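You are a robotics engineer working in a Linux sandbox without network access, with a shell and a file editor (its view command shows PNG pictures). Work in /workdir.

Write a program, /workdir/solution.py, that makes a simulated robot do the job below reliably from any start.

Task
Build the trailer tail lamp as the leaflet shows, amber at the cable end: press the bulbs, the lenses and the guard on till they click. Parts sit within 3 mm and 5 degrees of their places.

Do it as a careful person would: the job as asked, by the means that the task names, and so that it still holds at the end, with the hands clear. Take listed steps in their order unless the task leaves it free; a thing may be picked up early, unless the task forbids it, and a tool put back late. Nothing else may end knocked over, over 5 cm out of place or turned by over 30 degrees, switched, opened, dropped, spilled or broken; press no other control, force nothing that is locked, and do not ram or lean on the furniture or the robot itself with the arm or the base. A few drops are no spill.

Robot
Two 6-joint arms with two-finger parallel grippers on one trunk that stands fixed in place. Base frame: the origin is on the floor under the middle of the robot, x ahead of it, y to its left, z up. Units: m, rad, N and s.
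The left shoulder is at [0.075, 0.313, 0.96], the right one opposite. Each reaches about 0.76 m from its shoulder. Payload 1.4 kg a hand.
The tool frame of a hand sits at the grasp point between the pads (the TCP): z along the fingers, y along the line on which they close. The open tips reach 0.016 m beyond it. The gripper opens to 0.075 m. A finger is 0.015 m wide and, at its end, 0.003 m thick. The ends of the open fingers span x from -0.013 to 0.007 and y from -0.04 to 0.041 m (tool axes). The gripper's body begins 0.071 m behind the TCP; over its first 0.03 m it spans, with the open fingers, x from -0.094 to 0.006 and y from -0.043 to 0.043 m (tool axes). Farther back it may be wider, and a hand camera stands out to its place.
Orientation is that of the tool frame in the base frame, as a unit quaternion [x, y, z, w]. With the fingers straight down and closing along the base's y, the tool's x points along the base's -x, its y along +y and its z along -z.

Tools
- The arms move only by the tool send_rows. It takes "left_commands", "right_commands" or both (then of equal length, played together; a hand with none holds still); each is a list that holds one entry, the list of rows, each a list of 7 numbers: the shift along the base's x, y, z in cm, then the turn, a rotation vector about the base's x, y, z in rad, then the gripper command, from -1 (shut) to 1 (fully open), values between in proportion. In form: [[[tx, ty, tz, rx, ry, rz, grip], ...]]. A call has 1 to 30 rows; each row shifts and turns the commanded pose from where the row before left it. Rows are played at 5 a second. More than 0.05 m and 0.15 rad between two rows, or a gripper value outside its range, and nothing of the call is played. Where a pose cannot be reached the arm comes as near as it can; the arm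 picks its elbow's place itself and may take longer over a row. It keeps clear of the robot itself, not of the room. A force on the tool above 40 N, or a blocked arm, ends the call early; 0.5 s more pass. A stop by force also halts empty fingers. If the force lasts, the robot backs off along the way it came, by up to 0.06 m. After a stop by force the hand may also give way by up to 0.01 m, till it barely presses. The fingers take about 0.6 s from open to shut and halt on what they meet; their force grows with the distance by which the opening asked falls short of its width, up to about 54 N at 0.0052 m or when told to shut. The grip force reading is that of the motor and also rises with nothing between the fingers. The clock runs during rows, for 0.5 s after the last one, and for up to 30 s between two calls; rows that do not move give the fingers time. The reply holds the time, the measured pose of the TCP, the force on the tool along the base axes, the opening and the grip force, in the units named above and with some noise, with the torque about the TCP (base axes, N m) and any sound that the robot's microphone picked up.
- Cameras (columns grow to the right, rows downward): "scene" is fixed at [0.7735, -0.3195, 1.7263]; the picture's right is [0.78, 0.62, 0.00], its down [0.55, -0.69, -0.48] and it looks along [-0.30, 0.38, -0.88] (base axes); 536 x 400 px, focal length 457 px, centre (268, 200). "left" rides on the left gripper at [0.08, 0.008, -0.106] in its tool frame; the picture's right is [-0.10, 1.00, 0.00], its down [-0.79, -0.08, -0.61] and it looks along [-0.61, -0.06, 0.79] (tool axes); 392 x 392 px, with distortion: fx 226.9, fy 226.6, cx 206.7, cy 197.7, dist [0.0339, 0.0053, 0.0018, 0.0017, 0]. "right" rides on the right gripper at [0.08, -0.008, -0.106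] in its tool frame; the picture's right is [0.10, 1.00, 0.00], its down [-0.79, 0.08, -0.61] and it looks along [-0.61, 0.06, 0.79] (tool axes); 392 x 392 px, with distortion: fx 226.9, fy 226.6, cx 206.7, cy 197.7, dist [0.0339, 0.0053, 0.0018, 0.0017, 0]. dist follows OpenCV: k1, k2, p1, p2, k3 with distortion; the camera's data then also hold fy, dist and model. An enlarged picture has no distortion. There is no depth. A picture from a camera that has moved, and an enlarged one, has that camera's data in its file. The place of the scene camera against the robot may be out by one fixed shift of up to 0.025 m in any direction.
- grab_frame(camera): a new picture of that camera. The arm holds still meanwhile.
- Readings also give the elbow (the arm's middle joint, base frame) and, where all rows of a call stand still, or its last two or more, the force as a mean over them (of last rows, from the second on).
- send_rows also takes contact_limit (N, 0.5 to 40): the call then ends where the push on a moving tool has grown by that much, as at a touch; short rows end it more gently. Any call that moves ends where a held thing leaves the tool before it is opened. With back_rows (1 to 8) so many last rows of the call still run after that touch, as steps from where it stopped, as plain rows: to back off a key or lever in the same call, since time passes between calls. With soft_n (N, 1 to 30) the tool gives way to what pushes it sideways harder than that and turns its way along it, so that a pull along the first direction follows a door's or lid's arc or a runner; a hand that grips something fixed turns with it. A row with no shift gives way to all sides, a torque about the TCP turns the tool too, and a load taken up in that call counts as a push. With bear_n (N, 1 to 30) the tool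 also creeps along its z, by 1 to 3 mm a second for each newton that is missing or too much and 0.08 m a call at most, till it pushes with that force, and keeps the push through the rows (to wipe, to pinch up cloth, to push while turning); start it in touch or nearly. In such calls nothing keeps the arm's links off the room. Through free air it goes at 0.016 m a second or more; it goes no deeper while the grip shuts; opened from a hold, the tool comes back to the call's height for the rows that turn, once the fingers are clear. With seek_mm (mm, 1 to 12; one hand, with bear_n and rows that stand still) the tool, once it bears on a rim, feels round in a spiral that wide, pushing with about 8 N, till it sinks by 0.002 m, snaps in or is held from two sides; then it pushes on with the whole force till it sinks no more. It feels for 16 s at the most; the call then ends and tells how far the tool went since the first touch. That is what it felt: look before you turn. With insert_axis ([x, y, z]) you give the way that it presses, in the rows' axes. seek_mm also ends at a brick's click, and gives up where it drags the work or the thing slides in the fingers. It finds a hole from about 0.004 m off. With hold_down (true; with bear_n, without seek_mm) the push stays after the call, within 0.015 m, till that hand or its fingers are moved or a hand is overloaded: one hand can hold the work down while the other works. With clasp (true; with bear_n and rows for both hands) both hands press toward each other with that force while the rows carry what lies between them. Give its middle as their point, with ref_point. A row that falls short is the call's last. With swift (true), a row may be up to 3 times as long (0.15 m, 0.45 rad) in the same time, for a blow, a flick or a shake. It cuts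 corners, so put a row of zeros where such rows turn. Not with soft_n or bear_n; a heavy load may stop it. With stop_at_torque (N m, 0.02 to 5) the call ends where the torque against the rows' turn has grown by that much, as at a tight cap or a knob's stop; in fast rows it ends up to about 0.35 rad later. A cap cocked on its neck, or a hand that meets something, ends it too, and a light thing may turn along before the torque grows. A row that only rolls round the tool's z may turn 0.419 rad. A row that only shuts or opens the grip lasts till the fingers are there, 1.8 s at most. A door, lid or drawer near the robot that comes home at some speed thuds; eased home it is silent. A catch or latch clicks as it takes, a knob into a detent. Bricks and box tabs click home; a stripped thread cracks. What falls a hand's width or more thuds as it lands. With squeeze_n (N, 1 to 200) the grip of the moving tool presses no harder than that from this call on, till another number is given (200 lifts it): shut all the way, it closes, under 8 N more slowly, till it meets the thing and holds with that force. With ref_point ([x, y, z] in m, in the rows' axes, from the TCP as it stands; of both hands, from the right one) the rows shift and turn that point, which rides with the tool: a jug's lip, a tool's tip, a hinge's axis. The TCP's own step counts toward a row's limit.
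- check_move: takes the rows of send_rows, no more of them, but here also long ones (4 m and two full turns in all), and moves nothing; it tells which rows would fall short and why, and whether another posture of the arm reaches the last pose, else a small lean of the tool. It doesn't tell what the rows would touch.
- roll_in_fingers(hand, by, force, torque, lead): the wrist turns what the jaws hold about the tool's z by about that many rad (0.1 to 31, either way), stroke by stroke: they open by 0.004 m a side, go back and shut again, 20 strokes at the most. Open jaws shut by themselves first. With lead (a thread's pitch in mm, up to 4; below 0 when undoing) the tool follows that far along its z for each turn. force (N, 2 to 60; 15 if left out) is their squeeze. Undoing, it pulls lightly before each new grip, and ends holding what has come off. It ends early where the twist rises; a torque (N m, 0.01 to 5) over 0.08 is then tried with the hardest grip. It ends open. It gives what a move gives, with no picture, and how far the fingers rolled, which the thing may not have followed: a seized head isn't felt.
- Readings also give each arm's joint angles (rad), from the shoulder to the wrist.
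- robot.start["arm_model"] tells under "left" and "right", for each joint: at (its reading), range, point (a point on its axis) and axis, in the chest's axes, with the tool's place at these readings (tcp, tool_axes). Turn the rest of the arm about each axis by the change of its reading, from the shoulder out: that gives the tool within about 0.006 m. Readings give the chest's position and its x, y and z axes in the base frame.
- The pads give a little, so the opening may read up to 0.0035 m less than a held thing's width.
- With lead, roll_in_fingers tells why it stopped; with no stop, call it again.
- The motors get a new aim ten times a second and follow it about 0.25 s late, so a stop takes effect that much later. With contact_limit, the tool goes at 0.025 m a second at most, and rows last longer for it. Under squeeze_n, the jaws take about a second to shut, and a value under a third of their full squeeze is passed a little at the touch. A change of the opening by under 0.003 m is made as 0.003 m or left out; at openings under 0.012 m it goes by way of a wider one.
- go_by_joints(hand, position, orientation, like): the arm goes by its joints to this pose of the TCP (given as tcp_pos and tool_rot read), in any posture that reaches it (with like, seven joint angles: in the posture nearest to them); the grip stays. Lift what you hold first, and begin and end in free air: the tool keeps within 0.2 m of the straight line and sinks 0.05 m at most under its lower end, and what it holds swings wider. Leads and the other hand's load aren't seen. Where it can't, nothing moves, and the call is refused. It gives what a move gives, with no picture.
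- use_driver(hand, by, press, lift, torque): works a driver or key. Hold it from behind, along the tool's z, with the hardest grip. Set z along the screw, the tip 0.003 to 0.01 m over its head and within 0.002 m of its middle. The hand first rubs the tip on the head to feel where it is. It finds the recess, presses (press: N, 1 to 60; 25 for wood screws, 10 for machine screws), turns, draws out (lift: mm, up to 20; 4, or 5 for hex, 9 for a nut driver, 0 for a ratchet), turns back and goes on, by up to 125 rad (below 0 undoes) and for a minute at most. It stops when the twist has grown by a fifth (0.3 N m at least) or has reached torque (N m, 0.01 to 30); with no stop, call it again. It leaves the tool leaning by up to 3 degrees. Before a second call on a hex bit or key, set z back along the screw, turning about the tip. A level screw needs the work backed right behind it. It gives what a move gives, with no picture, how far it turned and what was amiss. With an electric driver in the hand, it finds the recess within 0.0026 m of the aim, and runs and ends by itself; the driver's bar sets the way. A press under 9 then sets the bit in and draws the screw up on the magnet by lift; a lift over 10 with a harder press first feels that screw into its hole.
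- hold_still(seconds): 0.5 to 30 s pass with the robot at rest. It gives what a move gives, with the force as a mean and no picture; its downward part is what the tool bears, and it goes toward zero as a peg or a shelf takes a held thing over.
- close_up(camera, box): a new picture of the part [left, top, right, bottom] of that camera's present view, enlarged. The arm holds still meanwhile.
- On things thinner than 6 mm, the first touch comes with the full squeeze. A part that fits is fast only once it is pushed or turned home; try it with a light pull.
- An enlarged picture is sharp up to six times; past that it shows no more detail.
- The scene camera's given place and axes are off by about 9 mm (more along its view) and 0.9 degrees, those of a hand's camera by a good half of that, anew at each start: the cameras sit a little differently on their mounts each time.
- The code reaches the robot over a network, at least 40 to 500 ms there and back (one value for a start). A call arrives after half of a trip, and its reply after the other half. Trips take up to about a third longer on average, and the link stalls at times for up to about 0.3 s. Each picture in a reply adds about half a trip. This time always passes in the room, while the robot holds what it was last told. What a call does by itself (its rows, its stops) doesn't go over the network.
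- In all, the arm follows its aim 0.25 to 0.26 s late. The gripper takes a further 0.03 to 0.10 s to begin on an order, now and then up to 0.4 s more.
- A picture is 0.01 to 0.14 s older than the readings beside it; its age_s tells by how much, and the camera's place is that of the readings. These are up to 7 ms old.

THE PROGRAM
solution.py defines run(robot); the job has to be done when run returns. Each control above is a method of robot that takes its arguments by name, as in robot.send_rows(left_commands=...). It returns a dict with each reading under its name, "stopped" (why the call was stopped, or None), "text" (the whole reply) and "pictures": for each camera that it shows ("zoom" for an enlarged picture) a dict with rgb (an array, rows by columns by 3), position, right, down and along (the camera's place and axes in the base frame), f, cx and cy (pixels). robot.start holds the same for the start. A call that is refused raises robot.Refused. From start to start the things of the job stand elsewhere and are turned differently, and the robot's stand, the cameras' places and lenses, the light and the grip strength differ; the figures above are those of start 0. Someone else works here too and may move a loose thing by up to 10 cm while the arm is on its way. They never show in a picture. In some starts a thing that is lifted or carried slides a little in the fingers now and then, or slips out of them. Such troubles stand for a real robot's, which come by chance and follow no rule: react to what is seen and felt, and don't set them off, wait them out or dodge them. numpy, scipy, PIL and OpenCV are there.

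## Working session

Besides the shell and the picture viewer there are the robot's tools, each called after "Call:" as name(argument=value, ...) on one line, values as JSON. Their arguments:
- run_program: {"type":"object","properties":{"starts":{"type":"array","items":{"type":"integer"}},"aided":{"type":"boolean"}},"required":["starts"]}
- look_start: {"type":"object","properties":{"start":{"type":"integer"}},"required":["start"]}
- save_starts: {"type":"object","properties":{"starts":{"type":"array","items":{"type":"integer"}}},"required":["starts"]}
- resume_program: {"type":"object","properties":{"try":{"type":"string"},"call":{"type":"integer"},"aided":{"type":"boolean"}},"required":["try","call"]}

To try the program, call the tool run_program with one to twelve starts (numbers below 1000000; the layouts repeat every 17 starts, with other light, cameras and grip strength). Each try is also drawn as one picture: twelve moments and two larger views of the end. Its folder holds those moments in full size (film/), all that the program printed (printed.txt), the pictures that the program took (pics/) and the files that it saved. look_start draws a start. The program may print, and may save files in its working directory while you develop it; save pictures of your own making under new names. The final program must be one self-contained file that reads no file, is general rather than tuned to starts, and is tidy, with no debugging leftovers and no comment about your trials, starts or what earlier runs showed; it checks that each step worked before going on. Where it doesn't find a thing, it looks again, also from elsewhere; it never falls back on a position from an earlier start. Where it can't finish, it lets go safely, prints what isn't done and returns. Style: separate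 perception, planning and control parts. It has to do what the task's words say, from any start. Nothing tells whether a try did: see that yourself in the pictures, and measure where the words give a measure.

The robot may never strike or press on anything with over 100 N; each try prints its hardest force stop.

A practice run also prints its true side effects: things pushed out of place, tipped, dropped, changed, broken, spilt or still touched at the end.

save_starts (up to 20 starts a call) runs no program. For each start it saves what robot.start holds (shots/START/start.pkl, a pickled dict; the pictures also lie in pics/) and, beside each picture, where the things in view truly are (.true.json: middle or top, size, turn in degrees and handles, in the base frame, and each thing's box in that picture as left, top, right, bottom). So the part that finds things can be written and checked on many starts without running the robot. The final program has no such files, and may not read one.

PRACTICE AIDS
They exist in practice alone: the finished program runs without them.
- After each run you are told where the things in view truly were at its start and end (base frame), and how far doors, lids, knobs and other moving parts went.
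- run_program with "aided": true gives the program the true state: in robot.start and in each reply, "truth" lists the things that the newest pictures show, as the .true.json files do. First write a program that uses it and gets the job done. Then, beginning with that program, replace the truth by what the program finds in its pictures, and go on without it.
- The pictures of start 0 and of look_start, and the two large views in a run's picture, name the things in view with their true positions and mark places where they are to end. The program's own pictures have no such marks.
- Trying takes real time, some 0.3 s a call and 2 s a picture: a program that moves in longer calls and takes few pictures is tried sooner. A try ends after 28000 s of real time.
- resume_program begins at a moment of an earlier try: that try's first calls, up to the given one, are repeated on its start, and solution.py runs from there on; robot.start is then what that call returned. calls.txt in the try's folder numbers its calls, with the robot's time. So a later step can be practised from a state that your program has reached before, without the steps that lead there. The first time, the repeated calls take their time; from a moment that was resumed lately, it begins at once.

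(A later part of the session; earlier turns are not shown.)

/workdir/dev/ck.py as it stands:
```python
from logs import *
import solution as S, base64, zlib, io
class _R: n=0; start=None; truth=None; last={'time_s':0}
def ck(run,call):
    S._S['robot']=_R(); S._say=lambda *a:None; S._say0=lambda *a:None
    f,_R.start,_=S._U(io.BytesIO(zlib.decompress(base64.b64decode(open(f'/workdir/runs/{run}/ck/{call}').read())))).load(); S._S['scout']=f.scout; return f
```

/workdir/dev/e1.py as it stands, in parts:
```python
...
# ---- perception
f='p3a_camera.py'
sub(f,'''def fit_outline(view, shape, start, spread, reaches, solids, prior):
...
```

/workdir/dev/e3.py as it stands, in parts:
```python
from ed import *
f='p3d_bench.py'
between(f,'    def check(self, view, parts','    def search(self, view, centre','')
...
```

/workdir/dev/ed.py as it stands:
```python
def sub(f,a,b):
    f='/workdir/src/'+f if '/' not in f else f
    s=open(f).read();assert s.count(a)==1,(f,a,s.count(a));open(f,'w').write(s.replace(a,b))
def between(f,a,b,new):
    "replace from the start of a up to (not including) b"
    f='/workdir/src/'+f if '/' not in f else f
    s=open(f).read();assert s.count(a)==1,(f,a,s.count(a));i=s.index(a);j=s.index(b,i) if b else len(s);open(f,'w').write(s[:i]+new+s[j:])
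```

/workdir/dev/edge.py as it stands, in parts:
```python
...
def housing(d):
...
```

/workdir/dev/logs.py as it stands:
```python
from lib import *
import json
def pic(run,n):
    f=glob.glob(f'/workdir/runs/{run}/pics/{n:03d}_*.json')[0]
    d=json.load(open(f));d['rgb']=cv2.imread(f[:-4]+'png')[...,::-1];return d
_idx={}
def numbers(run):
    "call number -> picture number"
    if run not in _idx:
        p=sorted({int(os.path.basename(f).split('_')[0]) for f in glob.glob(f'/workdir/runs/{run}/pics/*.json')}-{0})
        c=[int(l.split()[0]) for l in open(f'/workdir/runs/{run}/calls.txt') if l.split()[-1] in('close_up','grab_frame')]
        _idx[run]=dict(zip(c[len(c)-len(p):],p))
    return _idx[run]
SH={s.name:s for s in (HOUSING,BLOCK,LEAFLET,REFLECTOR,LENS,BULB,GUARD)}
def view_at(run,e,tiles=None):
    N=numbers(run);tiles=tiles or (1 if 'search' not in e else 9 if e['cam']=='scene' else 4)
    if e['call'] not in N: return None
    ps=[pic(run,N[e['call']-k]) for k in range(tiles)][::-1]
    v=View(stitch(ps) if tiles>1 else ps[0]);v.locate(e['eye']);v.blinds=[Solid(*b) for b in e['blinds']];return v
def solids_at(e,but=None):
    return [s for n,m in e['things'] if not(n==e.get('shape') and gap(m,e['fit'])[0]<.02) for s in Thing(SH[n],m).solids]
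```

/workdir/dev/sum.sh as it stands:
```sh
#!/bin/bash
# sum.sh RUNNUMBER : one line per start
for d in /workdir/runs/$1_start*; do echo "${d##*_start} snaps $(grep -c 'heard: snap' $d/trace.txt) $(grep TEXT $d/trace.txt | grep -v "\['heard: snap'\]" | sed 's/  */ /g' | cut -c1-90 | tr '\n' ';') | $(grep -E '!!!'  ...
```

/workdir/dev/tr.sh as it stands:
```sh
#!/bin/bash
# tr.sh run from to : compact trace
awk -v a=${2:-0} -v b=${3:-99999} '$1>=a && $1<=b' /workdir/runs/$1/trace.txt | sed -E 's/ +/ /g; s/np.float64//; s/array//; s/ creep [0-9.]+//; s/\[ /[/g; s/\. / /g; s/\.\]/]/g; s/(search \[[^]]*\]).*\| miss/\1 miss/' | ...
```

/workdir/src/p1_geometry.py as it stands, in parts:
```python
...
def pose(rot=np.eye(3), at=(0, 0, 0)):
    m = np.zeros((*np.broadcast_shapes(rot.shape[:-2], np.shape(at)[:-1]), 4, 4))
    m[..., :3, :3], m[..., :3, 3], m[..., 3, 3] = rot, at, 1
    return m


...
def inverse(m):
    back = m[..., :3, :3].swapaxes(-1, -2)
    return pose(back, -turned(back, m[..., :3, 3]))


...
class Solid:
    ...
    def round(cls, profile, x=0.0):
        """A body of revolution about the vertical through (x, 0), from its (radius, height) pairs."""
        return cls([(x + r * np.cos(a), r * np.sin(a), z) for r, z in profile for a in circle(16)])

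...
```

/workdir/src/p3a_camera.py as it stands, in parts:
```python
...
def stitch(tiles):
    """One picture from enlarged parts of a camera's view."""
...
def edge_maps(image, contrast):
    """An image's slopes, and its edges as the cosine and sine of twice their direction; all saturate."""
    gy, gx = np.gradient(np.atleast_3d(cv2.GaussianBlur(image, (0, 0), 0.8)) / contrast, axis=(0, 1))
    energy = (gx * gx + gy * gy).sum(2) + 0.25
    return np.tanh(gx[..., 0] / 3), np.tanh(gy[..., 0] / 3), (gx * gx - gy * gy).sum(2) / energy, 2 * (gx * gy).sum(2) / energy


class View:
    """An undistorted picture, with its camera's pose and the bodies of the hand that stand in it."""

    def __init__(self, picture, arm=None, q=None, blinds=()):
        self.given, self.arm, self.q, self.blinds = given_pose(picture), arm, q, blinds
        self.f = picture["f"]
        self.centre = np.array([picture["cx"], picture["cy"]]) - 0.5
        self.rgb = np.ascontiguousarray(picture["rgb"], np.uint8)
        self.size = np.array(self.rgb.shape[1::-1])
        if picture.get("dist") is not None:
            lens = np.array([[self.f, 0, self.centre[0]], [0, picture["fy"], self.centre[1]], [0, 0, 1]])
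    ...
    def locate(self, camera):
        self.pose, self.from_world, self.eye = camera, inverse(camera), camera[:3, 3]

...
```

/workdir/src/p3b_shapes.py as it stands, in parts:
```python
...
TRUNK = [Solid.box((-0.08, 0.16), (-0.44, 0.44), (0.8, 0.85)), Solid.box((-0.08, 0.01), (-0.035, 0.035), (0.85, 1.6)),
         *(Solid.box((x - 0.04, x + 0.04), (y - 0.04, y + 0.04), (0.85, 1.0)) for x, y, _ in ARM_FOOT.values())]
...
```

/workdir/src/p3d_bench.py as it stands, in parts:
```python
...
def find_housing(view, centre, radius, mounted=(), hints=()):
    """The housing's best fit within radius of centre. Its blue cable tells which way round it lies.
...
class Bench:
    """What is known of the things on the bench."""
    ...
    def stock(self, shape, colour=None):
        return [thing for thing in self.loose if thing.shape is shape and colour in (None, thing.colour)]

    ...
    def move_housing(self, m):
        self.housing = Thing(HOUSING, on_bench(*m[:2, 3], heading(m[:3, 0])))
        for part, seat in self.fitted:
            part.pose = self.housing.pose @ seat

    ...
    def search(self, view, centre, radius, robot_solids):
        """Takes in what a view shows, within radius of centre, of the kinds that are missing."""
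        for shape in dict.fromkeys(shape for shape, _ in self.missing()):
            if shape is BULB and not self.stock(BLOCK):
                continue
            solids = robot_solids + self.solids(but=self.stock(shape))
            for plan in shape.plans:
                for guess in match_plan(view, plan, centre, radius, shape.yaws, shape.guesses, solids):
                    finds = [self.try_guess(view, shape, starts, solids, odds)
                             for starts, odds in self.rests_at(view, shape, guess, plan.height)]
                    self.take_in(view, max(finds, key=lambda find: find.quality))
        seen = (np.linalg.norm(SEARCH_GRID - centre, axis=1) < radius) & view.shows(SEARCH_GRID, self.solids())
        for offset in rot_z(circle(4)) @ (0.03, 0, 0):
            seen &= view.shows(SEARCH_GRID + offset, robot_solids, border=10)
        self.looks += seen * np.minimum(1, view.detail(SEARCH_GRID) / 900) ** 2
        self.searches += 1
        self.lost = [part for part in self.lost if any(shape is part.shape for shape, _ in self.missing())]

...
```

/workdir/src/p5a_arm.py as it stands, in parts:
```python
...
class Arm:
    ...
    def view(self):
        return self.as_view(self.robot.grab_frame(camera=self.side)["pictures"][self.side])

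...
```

Call:
run_program(starts=[61,63,64,65,66,67,68,69,70,71,72,73])

```text
start 61: the program ran to its end; ended at 1424 s after 610 calls; force stops 0; side effects: none; picture: runs/034_start61/film.png
truly, at the start (base frame, m): tail lamp housing middle [0.392, -0.243, 0.757], turned -89.0 degrees; reflector middle [0.588, -0.296, 0.751], turned -100.0 degrees; reflector middle [0.275, -0.115, 0.751], turned 42.0 degrees; reflector middle [0.44, -0.011, 0.751], turned -6.0 degrees; reflector middle [0.564, 0.035, 0.751], turned 139.0 degrees; amber bulb middle [0.305, -0.302, 0.75], turned -30.0 degrees; amber lens middle [0.379, -0.607, 0.763], turned -67.0 degrees; clear bulb middle [0.308, -0.19, 0.75], turned 135.0 degrees; red lens middle [0.386, -0.712, 0.763], turned 126.0 degrees; clear bulb middle [0.325, -0.462, 0.75], turned 135.0 degrees; red lens middle [0.476, -0.528, 0.763], turned -82.0 degrees; clear bulb middle [0.265, -0.252, 0.765], turned -90.0 degrees; white lens middle [0.652, -0.476, 0.763], turned -110.0 degrees; stone guard middle [0.501, -0.286, 0.771], turned -87.0 degrees
truly, at the end (base frame, m): tail lamp housing middle [0.392, -0.243, 0.757], turned -89.0 degrees; reflector middle [0.393, -0.297, 0.769], turned 156.0 degrees; reflector middle [0.39, -0.161, 0.769], turned -104.0 degrees; reflector middle [0.393, -0.229, 0.769], turned -165.0 degrees; reflector middle [0.396, -0.365, 0.769], turned 17.0 degrees; amber bulb middle [0.39, -0.161, 0.778], turned 116.0 degrees; amber lens middle [0.39, -0.161, 0.785], turned -30.0 degrees; clear bulb middle [0.395, -0.365, 0.778], turned 142.0 degrees; red lens middle [0.393, -0.297, 0.785], turned -23.0 degrees; clear bulb middle [0.393, -0.297, 0.778],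 turned 102.0 degrees; red lens middle [0.392, -0.229, 0.785], turned -60.0 degrees; clear bulb middle [0.392, -0.229, 0.778], turned -108.0 degrees; white lens middle [0.395, -0.365, 0.785], turned -179.0 degrees; stone guard middle [0.393, -0.263, 0.789], turned -89.0 degrees
The lamp is built.

start 63: the program ran to its end; ended at 1786 s after 706 calls; force stops 0; side effects: none; picture: runs/034_start63/film.png
truly, at the start (base frame, m): tail lamp housing middle [0.389, 0.088, 0.757], turned -49.0 degrees; reflector middle [0.276, 0.498, 0.751], turned -124.0 degrees; reflector middle [0.411, 0.342, 0.751], turned -2.0 degrees; reflector middle [0.614, 0.158, 0.751], turned -133.0 degrees; reflector middle [0.343, 0.397, 0.751], turned -5.0 degrees; amber bulb middle [0.334, -0.03, 0.765], turned -45.0 degrees; amber lens middle [0.648, -0.291, 0.763], turned 78.0 degrees; clear bulb middle [0.186, 0.147, 0.75], turned -108.0 degrees; red lens middle [0.774, -0.198, 0.763], turned -46.0 degrees; clear bulb middle [0.432, -0.119, 0.75], turned -73.0 degrees; red lens middle [0.513, -0.156, 0.763], turned -11.0 degrees; clear bulb middle [0.258, 0.091, 0.75], turned 33.0 degrees; white lens middle [0.571, -0.07, 0.763], turned 42.0 degrees; stone guard middle [0.489, 0.143, 0.771], turned -42.0 degrees; leaflet middle [0.61, 0.381, 0.873], turned -45.0 degrees
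truly, at the end (base frame, m): tail lamp housing middle [0.39, 0.087, 0.757], turned -49.0 degrees; reflector middle [0.471, -0.004, 0.769], turned -124.0 degrees; amber lens middle [0.335, 0.149, 0.785], turned -161.0 degrees; clear bulb middle [0.47, -0.004, 0.778], turned 148.0 degrees; red lens middle [0.425, 0.047, 0.785], turned 36.0 degrees; red lens middle [0.38, 0.098, 0.785], turned -165.0 degrees; white lens middle [0.47, -0.004, 0.785], turned 140.0 degrees; stone guard middle [0.403, 0.072, 0.789], turned -49.0 degrees; end cover middle [-0.262, 0.735, 0.755], turned -45.0 degrees; carb cleaner can middle [0.219, 0.87, 0.838], turned -36.0 degrees
Setback: the left arm was stopped: stopped in row 29 (left hand): the held thing left the tool; the commanded pose is now the measured one
Setback: the bulb did not go into its seat
The lamp is built.

start 64: the program ran to its end; ended at 1777 s after 728 calls; force stops 0; side effects: none; picture: runs/034_start64/film.png
truly, at the start (base frame, m): tail lamp housing middle [0.502, -0.166, 0.757], turned -92.0 degrees; reflector middle [0.687, 0.081, 0.751], turned 10.0 degrees; reflector middle [0.508, 0.214, 0.751], turned -64.0 degrees; reflector middle [0.52, 0.074, 0.751], turned -139.0 degrees; reflector middle [0.608, 0.164, 0.751], turned 148.0 degrees; amber bulb middle [0.325, -0.207, 0.75], turned -107.0 degrees; amber lens middle [0.394, -0.53, 0.763], turned 136.0 degrees; clear bulb middle [0.402, -0.035, 0.75], turned 100.0 degrees; red lens middle [0.506, -0.557, 0.763], turned -176.0 degrees; clear bulb middle [0.414, -0.338, 0.75], turned 91.0 degrees; red lens middle [0.493, -0.42, 0.763], turned 110.0 degrees; clear bulb middle [0.365, -0.152, 0.765], turned -90.0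 degrees; white lens middle [0.693, -0.443, 0.763], turned 26.0 degrees; stone guard middle [0.624, -0.118, 0.771], turned -95.0 degrees
truly, at the end (base frame, m): tail lamp housing middle [0.502, -0.165, 0.757], turned -92.0 degrees; reflector middle [0.498, -0.288, 0.769], turned -76.0 degrees; reflector middle [0.501, -0.219, 0.769], turned -78.0 degrees; reflector middle [0.503, -0.152, 0.769], turned 123.0 degrees; amber lens middle [0.505, -0.083, 0.785], turned 103.0 degrees; clear bulb middle [0.501, -0.219, 0.778], turned 142.0 degrees; red lens middle [0.501, -0.219, 0.785], turned 100.0 degrees; clear bulb middle [0.499, -0.287, 0.778], turned -96.0 degrees; red lens middle [0.503, -0.151, 0.785], turned 110.0 degrees; clear bulb middle [0.503, -0.151, 0.778], turned 180.0 degrees; white lens middle [0.499, -0.287, 0.785], turned 123.0 degrees; stone guard middle [0.624, -0.118, 0.771], turned -95.0 degrees
Setback: no guard for this place can be taken
Setback: no guard for this place can be taken
Setback: no guard for this place can be taken
Setback: the right arm was stopped: out of reach
Setback: no guard for this place can be taken
Setback: no guard for this place can be taken
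Setback: no guard for this place can be taken
Setback: no guard for this place can be taken
Setback: no guard for this place can be taken
Setback: no guard for this place can be taken
Setback: no guard for this place can be taken
Not done: guard

start 65: the program ran to its end; ended at 2097 s after 823 calls; force stops 0; side effects: none; picture: runs/034_start65/film.png
truly, at the start (base frame, m): tail lamp housing middle [0.458, 0.097, 0.757], turned -49.0 degrees; reflector middle [0.442, 0.446, 0.751], turned 116.0 degrees; reflector middle [0.31, 0.288, 0.751], turned 82.0 degrees; reflector middle [0.401, 0.355, 0.751], turned -97.0 degrees; reflector middle [0.234, 0.338, 0.751], turned -56.0 degrees; amber bulb middle [0.357, -0.072, 0.75], turned 122.0 degrees; amber lens middle [0.608, -0.167, 0.763], turned -44.0 degrees; clear bulb middle [0.215, 0.127, 0.75], turned -168.0 degrees; red lens middle [0.738, -0.175, 0.763], turned 172.0 degrees; clear bulb middle [0.445, -0.07, 0.765], turned -45.0 degrees; red lens middle [0.634, -0.082, 0.763], turned 50.0 degrees; clear bulb middle [0.285, -0.012, 0.751], turned -113.0 degrees; white lens middle [0.721, 0.03, 0.763], turned -33.0 degrees; stone guard middle [0.556, 0.181, 0.771], turned -44.0 degrees
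truly, at the end (base frame, m): tail lamp housing middle [0.459, 0.096, 0.757], turned -49.0 degrees; reflector middle [0.539, 0.003, 0.769], turned 121.0 degrees; amber lens middle [0.406, 0.158, 0.785], turned -10.0 degrees; clear bulb middle [0.539, 0.004, 0.778], turned 140.0 degrees; red lens middle [0.495, 0.055, 0.785], turned -135.0 degrees; red lens middle [0.45, 0.107, 0.785], turned 107.0 degrees; white lens middle [0.539, 0.004, 0.785], turned -4.0 degrees; stone guard middle [0.472, 0.081, 0.789], turned -49.0 degrees; end cover middle [-0.191, 0.735, 0.755], turned -45.0 degrees; field yoke middle [-0.258, 0.824, 0.774], turned -45.0 degrees
Setback: the fingers missed the lens
Setback: the fingers missed the lens
Setback: the fingers missed the lens
Setback: the right arm was stopped: out of reach
The lamp is built.

start 66: the program ran to its end; ended at 1674 s after 741 calls; force stops 0; side effects: none; picture: runs/034_start66/film.png
truly, at the start (base frame, m): tail lamp housing middle [0.409, 0.071, 0.757], turned 144.0 degrees; reflector middle [0.418, 0.296, 0.751], turned 87.0 degrees; reflector middle [0.211, 0.278, 0.751], turned -11.0 degrees; reflector middle [0.274, 0.47, 0.751], turned -96.0 degrees; reflector middle [0.3, 0.337, 0.751], turned -78.0 degrees; amber bulb middle [0.353, -0.144, 0.75], turned -101.0 degrees; amber lens middle [0.644, -0.146, 0.763], turned 127.0 degrees; clear bulb middle [0.184, 0.066, 0.75], turned 146.0 degrees; red lens middle [0.691, -0.25, 0.763], turned -166.0 degrees; clear bulb middle [0.562, -0.12, 0.75], turned 170.0 degrees; red lens middle [0.529, -0.192, 0.763], turned 150.0 degrees; clear bulb middle [0.256, -0.052, 0.75], turned -113.0 degrees; white lens middle [0.712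, -0.096, 0.763], turned -55.0 degrees; stone guard middle [0.537, 0.117, 0.771], turned -48.0 degrees; leaflet middle [0.694, 0.199, 0.873], turned -41.0 degrees
truly, at the end (base frame, m): tail lamp housing middle [0.409, 0.071, 0.757], turned 144.0 degrees; reflector middle [0.311, 0.143, 0.769], turned -131.0 degrees; amber lens middle [0.475, 0.022, 0.785], turned -137.0 degrees; clear bulb middle [0.311, 0.144, 0.778], turned 65.0 degrees; red lens middle [0.366, 0.103, 0.785], turned 177.0 degrees; red lens middle [0.421, 0.063, 0.785], turned 59.0 degrees; white lens middle [0.311, 0.144, 0.785], turned 35.0 degrees; stone guard middle [0.393, 0.083, 0.789], turned 144.0 degrees; end cover middle [-0.226, 0.7, 0.755], turned -45.0 degrees; carb cleaner can middle [0.255, 0.834, 0.838], turned -36.0 degrees
Setback: the bulb did not go into its seat
Setback: the guard has been moved
The lamp is built.

start 67: the program did not end by itself; ended at 22 s after 13 calls; force stops 0; side effects: none; picture: runs/034_start67/film.png
truly, at the start (base frame, m): tail lamp housing middle [0.386, 0.069, 0.757], turned -48.0 degrees; reflector middle [0.196, 0.088, 0.751], turned -40.0 degrees; reflector middle [0.49, 0.25, 0.751], turned -157.0 degrees; reflector middle [0.208, 0.351, 0.751], turned -148.0 degrees; reflector middle [0.269, 0.288, 0.751], turned -35.0 degrees; amber bulb middle [0.302, -0.078, 0.75], turned -117.0 degrees; amber lens middle [0.635, -0.248, 0.763], turned -119.0 degrees; clear bulb middle [0.246, 0.016, 0.75], turned 117.0 degrees; red lens middle [0.738, -0.206, 0.763], turned -2.0 degrees; clear bulb middle [0.497, -0.143, 0.75], turned -138.0 degrees; red lens middle [0.593, -0.086, 0.763], turned 85.0 degrees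; clear bulb middle [0.273, -0.038, 0.75], turned -95.0 degrees; white lens middle [0.693, -0.036, 0.763], turned 77.0 degrees; stone guard middle [0.489, 0.117, 0.771], turned -50.0 degrees; leaflet middle [0.655, 0.314, 0.873], turned -40.0 degrees
truly, at the end (base frame, m): tail lamp housing middle [0.386, 0.069, 0.757], turned -48.0 degrees; reflector middle [0.196, 0.088, 0.751], turned -40.0 degrees; reflector middle [0.49, 0.25, 0.751], turned -157.0 degrees; reflector middle [0.208, 0.351, 0.751], turned -148.0 degrees; reflector middle [0.269, 0.288, 0.751], turned -35.0 degrees; amber bulb middle [0.302, -0.078, 0.75], turned -117.0 degrees; amber lens middle [0.635, -0.248, 0.763], turned -119.0 degrees; clear bulb middle [0.246, 0.016, 0.75], turned 117.0 degrees; red lens middle [0.738, -0.206, 0.763], turned -2.0 degrees; clear bulb middle [0.497, -0.143, 0.75], turned -138.0 degrees; red lens middle [0.593, -0.086, 0.763], turned 85.0 degrees; clear bulb middle [0.273, -0.038, 0.75], turned -95.0 degrees; white lens middle [0.693, -0.036, 0.763], turned 77.0 degrees; stone guard middle [0.489, 0.117, 0.771], turned -50.0 degrees; end cover middle [-0.226, 0.7, 0.755], turned -45.0 degrees; carb cleaner can middle [0.254, 0.834, 0.838], turned -36.0 degrees

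start 68: the program ran to its end; ended at 2018 s after 760 calls; force stops 0; side effects: none; picture: runs/034_start68/film.png
truly, at the start (base frame, m): tail lamp housing middle [0.447, 0.146, 0.757], turned -47.0 degrees; reflector middle [0.525, 0.489, 0.751], turned -58.0 degrees; reflector middle [0.284, 0.591, 0.751], turned 8.0 degrees; reflector middle [0.408, 0.361, 0.751], turned 56.0 degrees; reflector middle [0.35, 0.416, 0.751], turned 67.0 degrees; amber bulb middle [0.365, 0.027, 0.75], turned 163.0 degrees; amber lens middle [0.645, -0.171, 0.763], turned -83.0 degrees; clear bulb middle [0.271, 0.19, 0.75], turned -65.0 degrees; red lens middle [0.739, -0.074, 0.763], turned 46.0 degrees; clear bulb middle [0.389, -0.02, 0.75], turned -113.0 degrees; red lens middle [0.65, -0.053, 0.763], turned -137.0 degrees; clear bulb middle [0.303, 0.08, 0.75], turned 131.0 degrees; white lens middle [0.682, 0.058, 0.763], turned -64.0 degrees; stone guard middle [0.542, 0.213, 0.771], turned 143.0 degrees
truly, at the end (base frame, m): tail lamp housing middle [0.446, 0.145, 0.757], turned -46.0 degrees; reflector middle [0.531, 0.057, 0.769], turned -74.0 degrees; amber lens middle [0.39, 0.204, 0.785], turned -62.0 degrees; clear bulb middle [0.531, 0.057, 0.778], turned 143.0 degrees; red lens middle [0.484, 0.106, 0.785], turned 110.0 degrees; red lens middle [0.437, 0.155, 0.785], turned -39.0 degrees; white lens middle [0.531, 0.057, 0.785], turned -28.0 degrees; stone guard middle [0.46, 0.131, 0.789], turned 134.0 degrees; end cover middle [-0.191, 0.806, 0.755], turned -45.0 degrees
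Setback: the lens did not go into its seat
Setback: the lens did not go into its seat
Setback: the lens did not go into its seat
The lamp is built.

start 69: the program ran to its end; ended at 1755 s after 736 calls; force stops 0; side effects: none; picture: runs/034_start69/film.png
truly, at the start (base frame, m): tail lamp housing middle [0.38, -0.26, 0.757], turned -90.0 degrees; reflector middle [0.611, -0.034, 0.751], turned -84.0 degrees; reflector middle [0.495, 0.183, 0.751], turned 17.0 degrees; reflector middle [0.385, 0.023, 0.751], turned -139.0 degrees; reflector middle [0.546, 0.043, 0.751], turned -126.0 degrees; amber bulb middle [0.221, -0.308, 0.75], turned 55.0 degrees; amber lens middle [0.269, -0.526, 0.763], turned 44.0 degrees; clear bulb middle [0.292, -0.164, 0.75], turned -170.0 degrees; red lens middle [0.394, -0.639, 0.763], turned 19.0 degrees; clear bulb middle [0.252, -0.443, 0.75], turned -70.0 degrees; red lens middle [0.405, -0.537, 0.763], turned 84.0 degrees; clear bulb middle [0.199, -0.215, 0.75], turned 89.0 degrees; white lens middle [0.533, -0.516, 0.763], turned -148.0 degrees; stone guard middle [0.501, -0.304, 0.771], turned 94.0 degrees; end cover middle [0.385, 0.655, 0.755], turned -90.0 degrees
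truly, at the end (base frame, m): tail lamp housing middle [0.38, -0.26, 0.757], turned -90.0 degrees; reflector middle [0.381, -0.382, 0.769], turned -31.0 degrees; amber bulb middle [0.38, -0.178, 0.778], turned 143.0 degrees; amber lens middle [0.38, -0.178, 0.785], turned 82.0 degrees; clear bulb middle [0.38, -0.382, 0.778], turned -164.0 degrees; red lens middle [0.38, -0.246, 0.785], turned 58.0 degrees; clear bulb middle [0.38, -0.246, 0.778], turned 108.0 degrees; red lens middle [0.38, -0.314, 0.785], turned -54.0 degrees; clear bulb middle [0.38, -0.314, 0.778], turned 136.0 degrees; white lens middle [0.38, -0.382, 0.785], turned -101.0 degrees; stone guard middle [0.38, -0.28, 0.789], turned 90.0 degrees
Setback: the reflector did not go into its seat
Setback: the bulb did not go into its seat
The lamp is built.

start 70: the program ran to its end; ended at 1987 s after 867 calls; force stops 0; side effects: none; picture: runs/034_start70/film.png
truly, at the start (base frame, m): tail lamp housing middle [0.462, 0.031, 0.757], turned -39.0 degrees; reflector middle [0.498, 0.253, 0.751], turned -170.0 degrees; reflector middle [0.27, 0.227, 0.751], turned 33.0 degrees; reflector middle [0.403, 0.344, 0.751], turned 153.0 degrees; reflector middle [0.205, 0.407, 0.751], turned 121.0 degrees; amber bulb middle [0.346, -0.14, 0.75], turned -71.0 degrees; amber lens middle [0.665, -0.339, 0.763], turned 102.0 degrees; clear bulb middle [0.244, -0.031, 0.75], turned -76.0 degrees; red lens middle [0.792, -0.136, 0.763], turned 136.0 degrees; clear bulb middle [0.512, -0.184, 0.75], turned 163.0 degrees; red lens middle [0.64, -0.14, 0.763], turned -73.0 degrees; clear bulb middle [0.405, -0.033, 0.75], turned 37.0 degrees; white lens middle [0.701, 0.052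, 0.763], turned -4.0 degrees; stone guard middle [0.545, 0.098, 0.771], turned -45.0 degrees
truly, at the end (base frame, m): tail lamp housing middle [0.464, 0.03, 0.757], turned -39.0 degrees; reflector middle [0.559, -0.047, 0.769], turned 76.0 degrees; amber lens middle [0.4, 0.082, 0.785], turned 116.0 degrees; red lens middle [0.506, -0.004, 0.785], turned 132.0 degrees; red lens middle [0.453, 0.039, 0.785], turned -96.0 degrees; clear bulb middle [0.558, -0.047, 0.778], turned -20.0 degrees; white lens middle [0.558, -0.047, 0.785], turned 25.0 degrees; stone guard middle [0.479, 0.017, 0.789], turned -39.0 degrees; end cover middle [-0.191, 0.665, 0.755], turned -45.0 degrees; field yoke middle [-0.258, 0.753, 0.774], turned -45.0 degrees; carb cleaner can middle [0.29, 0.799, 0.838], turned -36.0 degrees
Setback: the bulb did not go into its seat
Setback: the fingers missed the lens
Setback: the lens did not go into its seat
Setback: the lens did not go into its seat
Setback: the guard did not go into its seat
The lamp is built.

start 71: the program ran to its end; ended at 1460 s after 688 calls; force stops 0; side effects: none; picture: runs/034_start71/film.png
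truly, at the start (base frame, m): tail lamp housing middle [0.436, -0.334, 0.757], turned -89.0 degrees; reflector middle [0.422, -0.063, 0.751], turned 160.0 degrees; reflector middle [0.636, -0.256, 0.751], turned 91.0 degrees; reflector middle [0.638, -0.048, 0.751], turned -80.0 degrees; reflector middle [0.59, -0.139, 0.751], turned 6.0 degrees; amber bulb middle [0.275, -0.327, 0.75], turned -18.0 degrees; amber lens middle [0.306, -0.578, 0.763], turned -20.0 degrees; clear bulb middle [0.3, -0.134, 0.75], turned 143.0 degrees; red lens middle [0.619, -0.704, 0.763], turned 175.0 degrees; clear bulb middle [0.344, -0.517, 0.75], turned -44.0 degrees; red lens middle [0.466, -0.602, 0.763], turned -74.0 degrees; clear bulb middle [0.261, -0.264, 0.75], turned 89.0 degrees; white lens middle [0.606, -0.597, 0.763], turned 7.0 degrees; stone guard middle [0.54, -0.386, 0.771], turned -88.0 degrees; end cover middle [0.435, 0.555, 0.755], turned -90.0 degrees; field yoke middle [0.45, 0.665, 0.774], turned -90.0 degrees
truly, at the end (base frame, m): tail lamp housing middle [0.437, -0.334, 0.757], turned -89.0 degrees; reflector middle [0.438, -0.456, 0.769], turned 23.0 degrees; amber bulb middle [0.435, -0.252, 0.778], turned 104.0 degrees; amber lens middle [0.435, -0.252, 0.785], turned -128.0 degrees; red lens middle [0.438, -0.388, 0.785], turned -83.0 degrees; clear bulb middle [0.438, -0.388, 0.778], turned 20.0 degrees; red lens middle [0.436, -0.32, 0.785], turned 134.0 degrees; clear bulb middle [0.439, -0.456, 0.778], turned 138.0 degrees; white lens middle [0.439, -0.456, 0.785], turned -40.0 degrees; stone guard middle [0.437, -0.354, 0.789], turned -89.0 degrees
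The lamp is built.

start 72: the program ran to its end; ended at 1649 s after 700 calls; force stops 0; side effects: none; picture: runs/034_start72/film.png
truly, at the start (base frame, m): tail lamp housing middle [0.384, -0.283, 0.757], turned -84.0 degrees; reflector middle [0.501, 0.16, 0.751], turned -48.0 degrees; reflector middle [0.374, -0.057, 0.751], turned 100.0 degrees; reflector middle [0.473, 0.039, 0.751], turned -111.0 degrees; reflector middle [0.556, 0.077, 0.751], turned 80.0 degrees; amber bulb middle [0.205, -0.314, 0.75], turned 155.0 degrees; amber lens middle [0.318, -0.561, 0.763], turned 180.0 degrees; clear bulb middle [0.237, -0.071, 0.75], turned 108.0 degrees; red lens middle [0.486, -0.566, 0.763], turned 94.0 degrees; clear bulb middle [0.238, -0.43, 0.75], turned -65.0 degrees; red lens middle [0.524, -0.399, 0.763], turned -71.0 degrees; clear bulb middle [0.206, -0.263, 0.75], turned 113.0 degrees; white lens middle [0.62, -0.473, 0.763], turned 154.0 degrees; stone guard middle [0.516, -0.195, 0.771], turned -80.0 degrees; end cover middle [0.385, 0.655, 0.755], turned -90.0 degrees
truly, at the end (base frame, m): tail lamp housing middle [0.384, -0.282, 0.757], turned -84.0 degrees; reflector middle [0.396, -0.404, 0.769], turned -167.0 degrees; reflector middle [0.376, -0.201, 0.769], turned -72.0 degrees; reflector middle [0.382, -0.268, 0.769], turned 103.0 degrees; reflector middle [0.39, -0.336, 0.769], turned -40.0 degrees; amber bulb middle [0.376, -0.201, 0.778], turned 143.0 degrees; amber lens middle [0.376, -0.201, 0.785], turned 50.0 degrees; red lens middle [0.39, -0.336, 0.785], turned 31.0 degrees; clear bulb middle [0.39, -0.336, 0.778], turned 116.0 degrees; red lens middle [0.383, -0.269, 0.785], turned -43.0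 degrees; clear bulb middle [0.397, -0.404, 0.778], turned 139.0 degrees; white lens middle [0.397, -0.404, 0.785], turned 85.0 degrees; stone guard middle [0.386, -0.302, 0.789], turned -84.0 degrees
Setback: the bulb is no longer in the hand
Setback: the guard did not go into its seat
The lamp is built.

start 73: the program ran to its end; ended at 1607 s after 732 calls; force stops 0; side effects: none; picture: runs/034_start73/film.png
truly, at the start (base frame, m): tail lamp housing middle [0.43, -0.26, 0.757], turned -90.0 degrees; reflector middle [0.455, 0.118, 0.751], turned 71.0 degrees; reflector middle [0.475, -0.011, 0.751], turned 131.0 degrees; reflector middle [0.573, 0.06, 0.751], turned 157.0 degrees; reflector middle [0.305, -0.074, 0.751], turned 159.0 degrees; amber bulb middle [0.363, -0.326, 0.751], turned -26.0 degrees; amber lens middle [0.369, -0.629, 0.763], turned 131.0 degrees; clear bulb middle [0.365, -0.188, 0.75], turned -16.0 degrees; red lens middle [0.507, -0.501, 0.763], turned -47.0 degrees; clear bulb middle [0.317, -0.458, 0.75], turned -63.0 degrees; red lens middle [0.404, -0.514, 0.763], turned -94.0 degrees; clear bulb middle [0.261, -0.242, 0.75], turned -143.0 degrees; white lens middle [0.628, -0.526, 0.763], turned 118.0 degrees; stone guard middle [0.577, -0.206, 0.771], turned -112.0 degrees
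truly, at the end (base frame, m): tail lamp housing middle [0.431, -0.26, 0.757], turned -90.0 degrees; reflector middle [0.43, -0.314, 0.769], turned -69.0 degrees; reflector middle [0.432, -0.179, 0.769], turned 114.0 degrees; reflector middle [0.43, -0.382, 0.769], turned 3.0 degrees; reflector middle [0.431, -0.246, 0.769], turned -69.0 degrees; amber bulb middle [0.432, -0.178, 0.778], turned 82.0 degrees; amber lens middle [0.432, -0.178, 0.785], turned 151.0 degrees; clear bulb middle [0.431, -0.382, 0.778], turned 108.0 degrees; red lens middle [0.431, -0.314, 0.785], turned -40.0 degrees; clear bulb middle [0.431, -0.314, 0.778], turned 110.0 degrees; red lens middle [0.432, -0.246, 0.785], turned -87.0 degrees; clear bulb middle [0.432, -0.246, 0.778], turned 99.0 degrees; white lens middle [0.431, -0.382, 0.785], turned 71.0 degrees; stone guard middle [0.431, -0.28, 0.789], turned -90.0 degrees
The lamp is built.
```

```bash
cd /workdir && dev/sum.sh 034; cat runs/034_start67/printed.txt | tail -20; cat runs/034_start67/trace.txt | tail; ls runs/034_start67; cat runs/034_start67/calls.txt
```

```text
61 snaps 9  | 
63 snaps 9  289 TEXT ['heard: thud', 'stopped in row 29 (left hand): the held thing left the tool; th; |  289 left arm was stopped: stopped in ro; 303 LOST bulb ; 366 bulb did not go into its seat;
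64 snaps 8  663 TEXT ['right hand out of reach, approached as far as the arm can: row 1 (row 1: the a; |  72 LOST reflector ; 611 LOST guard ; 611 SETBACK no guard for this place can; 622 LOST guard ; 622 SETBACK no guard for this place can; 642 LOST guard ; 642 SETBACK no guard for this place can; 663 right arm was stopped: out of reach; 668 LOST guard ; 668 SETBACK no guard for this place can; 678 LOST guard ; 678 SETBACK no guard for this place can; 703 LOST guard ; 703 SETBACK no guard for this place can; 711 LOST guard ; 711 SETBACK no guard for this place can; 716 LOST guard ; 716 SETBACK no guard for this place can; 721 LOST guard ; 721 SETBACK no guard for this place can; 726 LOST guard ; 726 SETBACK no guard for this place can;
65 snaps 9  729 TEXT ["right hand out of reach, approached as far as the arm can: row 17 (row 17: the; |  503 fingers missed the lens; 512 fingers missed the lens; 573 LOST lens ; 596 LOST lens ; 619 LOST lens ; 645 LOST lens ; 663 LOST lens ; 689 fingers missed the lens; 692 LOST lens ; 729 right arm was stopped: out of reach;
66 snaps 9  |  222 bulb did not go into its seat; 527 LOST guard ; 653 LOST guard ; 659 guard has been moved;
67 snaps 0  | 
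68 snaps 9  |  174 LOST reflector ; 508 lens did not go into its seat; 524 lens did not go into its seat; 587 lens did not go into its seat;
69 snaps 9  |  80 LOST reflector ; 207 reflector did not go into its seat; 300 LOST guard ; 488 bulb did not go into its seat;
70 snaps 9  |  238 bulb did not go into its seat; 579 LOST lens ; 618 fingers missed the lens; 731 lens did not go into its seat; 747 lens did not go into its seat; 834 guard did not go into its seat;
71 snaps 9  |  462 LOST guard ;
72 snaps 9  |  205 bulb is no longer in the hand; 205 LOST bulb ; 555 LOST lens ; 663 guard did not go into its seat;
73 snaps 9  |  73 LOST reflector ; 328 LOST guard ;
  13   find_housing ('1.12', array([411.4,  73.7, 733.5]), np.float64(-47.8)) cpu 2
calls.txt
film
film.png
pics
printed.txt
solution.py
trace.txt
1 6.6 s send_rows
2 9.8 s send_rows
3 16.5 s send_rows
4 20.6 s send_rows
5 20.7 s close_up
6 20.9 s close_up
7 21.0 s close_up
8 21.2 s close_up
9 21.4 s close_up
10 21.6 s close_up
11 21.8 s close_up
12 22.0 s close_up
13 22.2 s close_up
```

```bash
cd /workdir && grep -n "FIT guard" runs/034_start64/trace.txt; W=300 dev/tr.sh 034_start64 630 730 | cut -c1-220 | tail -45; W=300 dev/tr.sh 034_start47 0 1 2>/dev/null; grep -A3 "FIT guard" runs/0*_start{30,47,13}/trace.txt | cut -c1-200
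```

```text
449: 611 === FIT guard  0.0 t=1505
 650 search [620 -113 760] miss ['guard'] cpu 1
 656 search [516 -41 760] miss ['guard'] cpu 1
 662 search [711 -127 760] miss ['guard'] cpu 1
 663 TEXT ['right hand out of reach, approached as far as the arm can: row 1 (row 1: the arm is stretched; short by 0.012 m and 0.017 rad)']
 663 !!! SETBACK the right arm was stopped: out of reach
 668 search [614 -270 760] miss [] cpu 1
 668 FETCH None
 668 CLEAR None
 668 !!! LOST guard [618.1 -99.8 740 ]
 668 !!! SETBACK no guard for this place can be taken
 673 search [619 -87 760] miss ['guard'] cpu 2
 678 search [506 -86 760] miss [] cpu 2
 678 FETCH None
 678 CLEAR None
 678 !!! LOST guard [618 -98.6 740 ]
 678 !!! SETBACK no guard for this place can be taken
 684 search [619 -87 760] miss ['guard'] cpu 1
 689 search [571 -199 760] miss ['guard'] cpu 1
 695 search [428 -84 760] miss ['guard'] cpu 1
 703 search [750 34 760] miss [] cpu 1
 703 FETCH None
 703 CLEAR None
 703 !!! LOST guard [618.6 -99.7 740 ]
 703 !!! SETBACK no guard for this place can be taken
 711 search [620 -87 760] miss [] cpu 1
 711 FETCH None
 711 CLEAR None
 711 !!! LOST guard [618.8 -99 740 ]
 711 !!! SETBACK no guard for this place can be taken
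 716 search [620 -87 760] miss [] cpu 1
 716 FETCH None
 716 CLEAR None
 716 !!! LOST guard [618.5 -98.9 740 ]
 716 !!! SETBACK no guard for this place can be taken
 721 search [619 -87 760] miss [] cpu 1
 721 FETCH None
 721 CLEAR None
 721 !!! LOST guard [618.5 -97.7 740 ]
 721 !!! SETBACK no guard for this place can be taken
 726 search [619 -87 760] miss [] cpu 2
 726 FETCH None
 726 CLEAR None
 726 !!! LOST guard [618.9 -98.3 740 ]
 726 !!! SETBACK no guard for this place can be taken
 728 END t=1777 cpu=99grep: runs/0*_start30/trace.txt: No such file or directory
grep: runs/0*_start13/trace.txt: No such file or directory
```

```bash
cd /workdir/dev && export OMP_NUM_THREADS=1 && free -m && cat > t58.py <<'E'
from ck import *
import resource,faulthandler; faulthandler.enable()
S._say=lambda *a:print(*a); S._S['robot']=_R()
run='034_start67'
N=numbers(run)
mem=lambda t:print(t,resource.getrusage(resource.RUSAGE_SELF).ru_maxrss//1024,'MB',round(time.process_time(),1))
mem('start')
v=View(stitch([pic(run,N[c]) for c in range(5,14)]));mem('view')
fit=find_housing(v,(0.45,0),0.55);mem('housing')
b=Bench();b.move_housing(fit.pose)
v.locate(b.housing.pose@inverse(fit.pose)@v.pose)
b.search(v,b.housing.middle,0.62,[s for s in TRUNK]);mem('search')
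for t in b.loose: print(t.shape.name,t.colour,t.middle,t.quality)
E
python3 t58.py; dmesg 2>/dev/null | tail -5; cat /sys/fs/cgroup/memory.events /sys/fs/cgroup/memory.peak /sys/fs/cgroup/memory.max 2>/dev/null; df -h /workdir | tail -1
```

```text
               total        used        free      shared  buff/cache   available
Mem:            3984         357        3467          13         403        3626
Swap:              0           0           0
/dev/vda        252G  6.0G   76G   8% /Traceback (most recent call last):
  File "/workdir/dev/t58.py", line 3, in <module>
    S._say=lambda *a:print(*a); S._S['robot']=_R()
                                              ^^
NameError: name '_R' is not defined
```

```bash
cd /workdir/dev && export OMP_NUM_THREADS=1 && sed -i '/^S._say/d' t58.py && python3 t58.py; cat ../build.sh; sed -n 1,35p trace.py | cut -c1-260; sed -n 100,130p trace.py | cut -c1-260; cat ../src/p0_head.py
```

```text
start 109 MB 1.2
view 179 MB 1.4
housing 190 MB 3.7
search 493 MB 16.6
leaflet  [0.601 0.268 0.74 ] 0.8785602606524112
guard  [0.501 0.139 0.797] 0.8959705173048718
lens red [ 0.751 -0.185  0.763] 0.9171601375563775
lens amber [ 0.648 -0.227  0.763] 0.9080877363237386
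lens red [ 0.605 -0.064  0.763] 0.8523174975298968
lens clear [ 0.706 -0.015  0.763] 0.8027792311472898
reflector  [0.22  0.374 0.751] 0.758751522941175
reflector  [0.28  0.31  0.751] 0.7357491373616648
reflector  [0.502 0.272 0.751] 0.7712721342493281
reflector  [0.206 0.11  0.751] 0.7163493002385044
block  [ 0.363 -0.028  0.758] 0.888867149773533
bulb amber [ 0.321 -0.056  0.752] 0.7535135089566365
bulb clear [0.254 0.029 0.752] 0.809383934488032
bulb clear [ 0.508 -0.115  0.752] 0.8552971752003811
bulb clear [ 0.279 -0.013  0.752] 0.8657289087176755
#!/bin/bash
# build.sh [final | RUN CALL [PARTS]]
cd /workdir; cat src/p*.py > solution.py; [ "$1" = final ] || cat dev/trace.py >> solution.py
[ -n "$2" ] && printf '_CK = "%s"; _PARTS = %s\n' "$(cat runs/$1/ck/$2)" ${3:-99} >> solution.py
python3 -c "import solution" && wc -l solution.py


# ---------------------------------------------------------------- development tracing
import pickle as _pickle, time as _time
np.set_printoptions(precision=3, suppress=True, linewidth=200)
_LOG = []; _S = {}; _T0 = _time.time()
class _Budget(Exception): pass
def _mm(v): return np.round(np.asarray(v, float) * 1000, 1)
def _say(*a):
    open('trace.txt', 'a').write('%4d ' % _S['robot'].n + ' '.join(map(str, a)) + '\n')
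class _Spy:
    def __init__(s, r): s.r = r; s.start = r.start; s.Refused = r.Refused; s.n = 0; s.truth = r.start.get('truth'); s.last = r.start
    def __getattr__(s, name):
        f = getattr(s.r, name)
        def call(**kw):
            if s.n > 1800 or _time.time() - _T0 > 9000: raise _Budget()
            r = f(**kw); s.n += 1; s.last = r if 'time_s' in r else s.last
            if 'truth' in r: s.truth = r['truth']
            odd = [l[:260] for l in r['text'].splitlines() if not l.startswith(('left_', 'right_', 'chest', 'time_s', 'truth', 'stops so far', 'right joints allow', 'left joints allow')) and l.strip()]
            if odd and (name == 'send_rows' or 'heard' in r): _say('      TEXT', odd[:4])
            return r
        return call
def _wrap(cls, name, before=None, after=None):
    f = getattr(cls, name)
    def g(*a, **k):
        if before: before(*a, **k)
        r = f(*a, **k)
        if after: after(r, *a, **k)
        return r
    setattr(cls, name, g)
def _desc(mv):
    return mv and '%s cost %.1f tilt %d az %d at %s w %.0f' % (mv.side, mv.cost, np.degrees(np.arcsin(-mv.tcp[2, 0])), np.degrees(heading(-mv.tcp[:3, 0])), _mm(mv.part[:3, 3]).round(), mv.hold.width * 1000)
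def _things(b): return ' '.join('%s%s%.2f(%d,%d)' % (t.shape.name[:3], t.colour[:1], t.quality, *(t.pose[:2, 3] * 1000)) for t in b.loose)
_best_fit = best_fit
def best_fit(view, shape, starts, reach, spread, solids=(), finest=0.001, favour=0.0, jaws=None):
    start = dict(r.start, pictures={k: dict(p, rgb=0 * p['rgb']) for k, p in r.start['pictures'].items()})
    _P(f).dump((fitter, start, r.n)); open('ck/%d' % r.n, 'wb').write(_b64.b64encode(_zlib.compress(f.getvalue())))
for _n in ('fetch', 'deliver', 'press', 'inspect', 'take_back'): _wrap(Fitter, _n, _checkpoint)
_CK = None
def _resume(robot):
    fitter, robot.start, robot.n = _U(_io.BytesIO(_zlib.decompress(_b64.b64decode(_CK)))).load(); _S['scout'] = fitter.scout
    for k, v in vars(Fitter(fitter.scout)).items(): vars(fitter).setdefault(k, v)
    vars(fitter.scout).setdefault('overlooked', None)
    vars(fitter.scout).setdefault('scene_pose', _SCENE if '_SCENE' in globals() else None)
    to_do = [(shape, colour, x) for shape, parts in STEPS for colour, x in parts][len(fitter.bench.fitted) - (fitter.placed is not None):][:_PARTS]
    while to_do and fitter.fit(*to_do[0]): to_do.pop(0)
    persist(fitter.finish); print('left', len(to_do))
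_run = run
def run(robot):
    _S['robot'] = _Spy(robot)
    try: (_resume if _CK else _run)(_S['robot'])
    except _Budget: print('BUDGET')
    finally:
        _say('END t=%d cpu=%d' % (_S['robot'].last['time_s'], _time.process_time())); _pickle.dump(_LOG, open('log.pkl', 'wb'))
"""Builds the trailer tail lamp: reflectors, bulbs, lenses and the stone guard.

The file has five parts: geometry, kinematics, perception, planning and control, followed by the job.
Poses are 4 x 4 matrices. The world frame is the base frame, pinned to the bench by the lamp housing.
"""
import functools
import itertools
from collections import Counter
from dataclasses import dataclass

import cv2
import numpy as np
from scipy import ndimage
from scipy.optimize import least_squares
from scipy.spatial import ConvexHull
from scipy.spatial.transform import Rotation
```

```bash
cd /workdir/dev && export OMP_NUM_THREADS=1 && cat >> t58.py <<'E'
for k,m in v.known_edges.items(): print(k,sum(a.nbytes for a in m)>>20,m[0].dtype)
print({k:(a.nbytes>>20,a.dtype) for k,a in v.maps.items()})
E
sed -i 's/^b.search(v/_mp=match_plan\ndef match_plan(*a):\n    r=_mp(*a);mem("plan %s"%(a[1].image.shape,));return r\nimport logs,lib;lib.match_plan=match_plan\nb.search(v/' t58.py; python3 t58.py | grep -v "^lens\|^refl\|^bulb"; sed -n 1,75p ../src/p3b_shapes.py
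```

```text
start 108 MB 1.3
view 179 MB 1.4
housing 190 MB 3.8
plan (15, 97, 3) 212 MB 5.0
plan (29, 129, 3) 350 MB 7.4
plan (19, 19, 3) 350 MB 7.9
plan (19, 19, 3) 445 MB 8.5
plan (41, 41, 2) 445 MB 8.9
plan (21, 21, 3) 485 MB 9.4
plan (23, 91, 3) 485 MB 11.5
plan (21, 21, 3) 485 MB 12.3
plan (21, 21, 3) 485 MB 14.4
search 485 MB 16.6
leaflet  [0.601 0.268 0.74 ] 0.8785602606524112
guard  [0.501 0.139 0.797] 0.8959705173048718
block  [ 0.363 -0.028  0.758] 0.888867149773533
('grey', 0.7, 0.03) 18 float32
('grey', 0.48999999999999994, 0.03) 9 float32
('colour', 0.7, 0.03) 18 float32
('colour', 1.0, 0.03) 34 float32
('colour', 0.7, 0.02) 18 float32
('colour', 0.48999999999999994, 0.015) 9 float32
('colour', 0.7, 0.015) 18 float32
('colour', 1.0, 0.015) 34 float32
('colour', 1.0, 0.02) 34 float32
('colour', 0.48999999999999994, 0.02) 9 float32
{'grey': (7, dtype('float32')), 'colour': (21, dtype('float32'))}

# ======================================================================================================
# Perception, 2: the shapes of the parts and of the hand
# ======================================================================================================

# Colours, as their differences in redness, blueness and brightness from the bench.
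METAL, PAPER, BLACK, ORANGE = (-0.1, 0.17, 0.0), (-0.08, 0.13, 0.05), (-0.1, 0.17, -0.25), (0.4, -0.3, -0.15)


@functools.lru_cache(maxsize=1)
def grain(size):
    """Faint noise, which keeps a blank part of a picture from matching anything."""
    return np.random.default_rng(0).normal(0, 0.02, size).astype(np.float32)


class Plan:
    """A coarse picture of a shape from above, painted from boxes: (x range, y range, colour)."""

    def __init__(self, half_size, height, step, boxes):
        self.height, self.step = height, step
        xs, ys = (np.arange(-round(half / step), round(half / step) + 1) * step for half in half_size)
        self.image = np.zeros((len(ys), len(xs), 3), np.float32)
        for box_x, box_y, colour in boxes:
            cover_x, cover_y = (np.clip(np.minimum(v - low, high - v) / step + 0.5, 0, 1)
                                for v, (low, high) in ((xs, box_x), (ys, box_y)))
            self.image += np.outer(cover_y, cover_x)[..., None] * (colour - self.image)
        self.image = cv2.GaussianBlur(self.image, (0, 0), 1.0)

    @classmethod
    def spot(cls, radius, height, colour):
        side = (-0.85 * radius, 0.85 * radius)
        return cls((1.9 * radius, 1.9 * radius), height, radius / 5, [(side, side, colour)])

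    def match(self, flat):
        return cv2.matchTemplate(flat + grain(flat.shape), self.image, cv2.TM_CCOEFF_NORMED)


class Rim:
    """A plan that is only a round edge, of any colour."""

    def __init__(self, radius, height):
        self.height, self.step = height, radius / 16
        y, x = np.mgrid[-20:21, -20:21]
        band, direction = np.exp(-0.5 * ((np.hypot(x, y) - 16) / 1.5) ** 2), np.arctan2(y, x)
        self.image = np.float32(np.dstack([np.cos(2 * direction) * band, np.sin(2 * direction) * band]) / band.sum())

    def match(self, flat):
        return cv2.matchTemplate(np.dstack(edge_maps(flat, 0.015)[2:]), self.image, cv2.TM_CCORR)


class Shape:
    """What a kind of thing looks like; outline(eye) gives its edges as seen from a place in its own frame."""
    map = "colour"          # the picture's map in which they are sought
    contrast = 0.02         # the step in that map which counts as a clear edge
    yaws = (0.0,)           # the turns at which its plans are tried
    guesses = 16            # how many of their best matches are followed up
    height_doubt = 0.003    # how far a fit may move it up or down
    rests = (pose(),)       # the poses in which it is laid out on the bench
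    falls = ()              # the ways in which it may lie after a fall, each a stack of poses
    feet = ((0, 0, 0),)     # the points that go first into its seat
    least_quality = 0.6     # of a fit that counts as a find

    @property
    def points(self):
        return np.concatenate([solid.points for solid in self.bulk])

    @property
    def bulk(self):
        """The room that a hand has to keep out of."""
        return self.solids

    def edge_doubt(self, points):
        """How far a glossy surface may move the edges at these points in or out."""
        return 0.0
```

```bash
cd /workdir/dev && export OMP_NUM_THREADS=1 && cat > e7.py <<'E'
from ed import *
between('p3a_camera.py','''    energy = (gx * gx + gy * gy).sum(2) + 0.25''','''

class View''','''    xx, yy, xy = (np.einsum("ijk,ijk->ij", a, b) for a, b in ((gx, gx), (gy, gy), (gx, gy)))
    energy = xx + yy + 0.25
    return np.tanh(gx[..., 0] / 3), np.tanh(gy[..., 0] / 3), (xx - yy) / energy, 2 * xy / energy
''')
sub('p3d_bench.py','''            solids = robot_solids + self.solids(but=self.stock(shape))
''','''            view.known_edges.clear()    # they take much memory
            solids = robot_solids + self.solids(but=self.stock(shape))
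''')
E
python3 e7.py; python3 t58.py | grep -E "MB"; ls ../runs | grep -E "start(13|30|47|64)$"; grep -h -A2 "FIT guard" ../runs/*_start{30,47}/trace.txt 2>/dev/null| cut -c1-200; grep -E "search" ../runs/034_start64/trace.txt | head -3 | cut -c1-400; ls ../runs/034_start64/ck | tr '\n' ' '
```

```text
start 108 MB 1.3
view 179 MB 1.5
housing 196 MB 3.9
plan (15, 97, 3) 196 MB 5.1
plan (29, 129, 3) 308 MB 7.5
plan (19, 19, 3) 308 MB 7.9
plan (19, 19, 3) 317 MB 8.4
plan (41, 41, 2) 317 MB 8.8
plan (21, 21, 3) 317 MB 9.3
plan (23, 91, 3) 317 MB 11.4
plan (21, 21, 3) 317 MB 12.3
plan (21, 21, 3) 324 MB 14.5
search 324 MB 16.6
016_start30
028_start47
034_start64
  13   search [ 496. -168.  760.] lea0.97(766,-149) gua0.93(618,-99) lenr0.88(489,-404) lena0.88(391,-516) lenr0.88(504,-542) lenc0.80(691,-426) ref0.78(680,98) ref0.81(499,231) ref0.81(601,181) ref0.82(513,90) blo0.79(359,-163) bula0.85(314,-186) bulc0.77(359,-135) bulc0.89(403,-326) bulc0.92(390,-23) | miss [] cpu 20
  77   search [506.  84. 760.] lea0.97(766,-149) gua0.93(618,-99) lenr0.88(489,-404) lena0.88(391,-516) lenr0.88(504,-542) lenc0.80(691,-426) ref0.78(680,98) ref0.81(499,231) ref0.81(601,181) blo0.79(359,-163) bula0.85(314,-186) bulc0.77(359,-135) bulc0.89(403,-326) bulc0.92(390,-23) ref0.78(503,149) | miss [] cpu 4
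 616   search [619. -87. 760.] lea0.97(766,-149) blo0.79(359,-163) | miss ['guard'] cpu 2
109 111 124 138 140 151 166 168 181 192 211 226 228 239 247 259 280 295 307 321 338 354 371 389 401 414 429 440 452 469 482 498 516 529 542 560 576 592 611 622 642 663 668 678 68 703 711 716 72 721 90 
```

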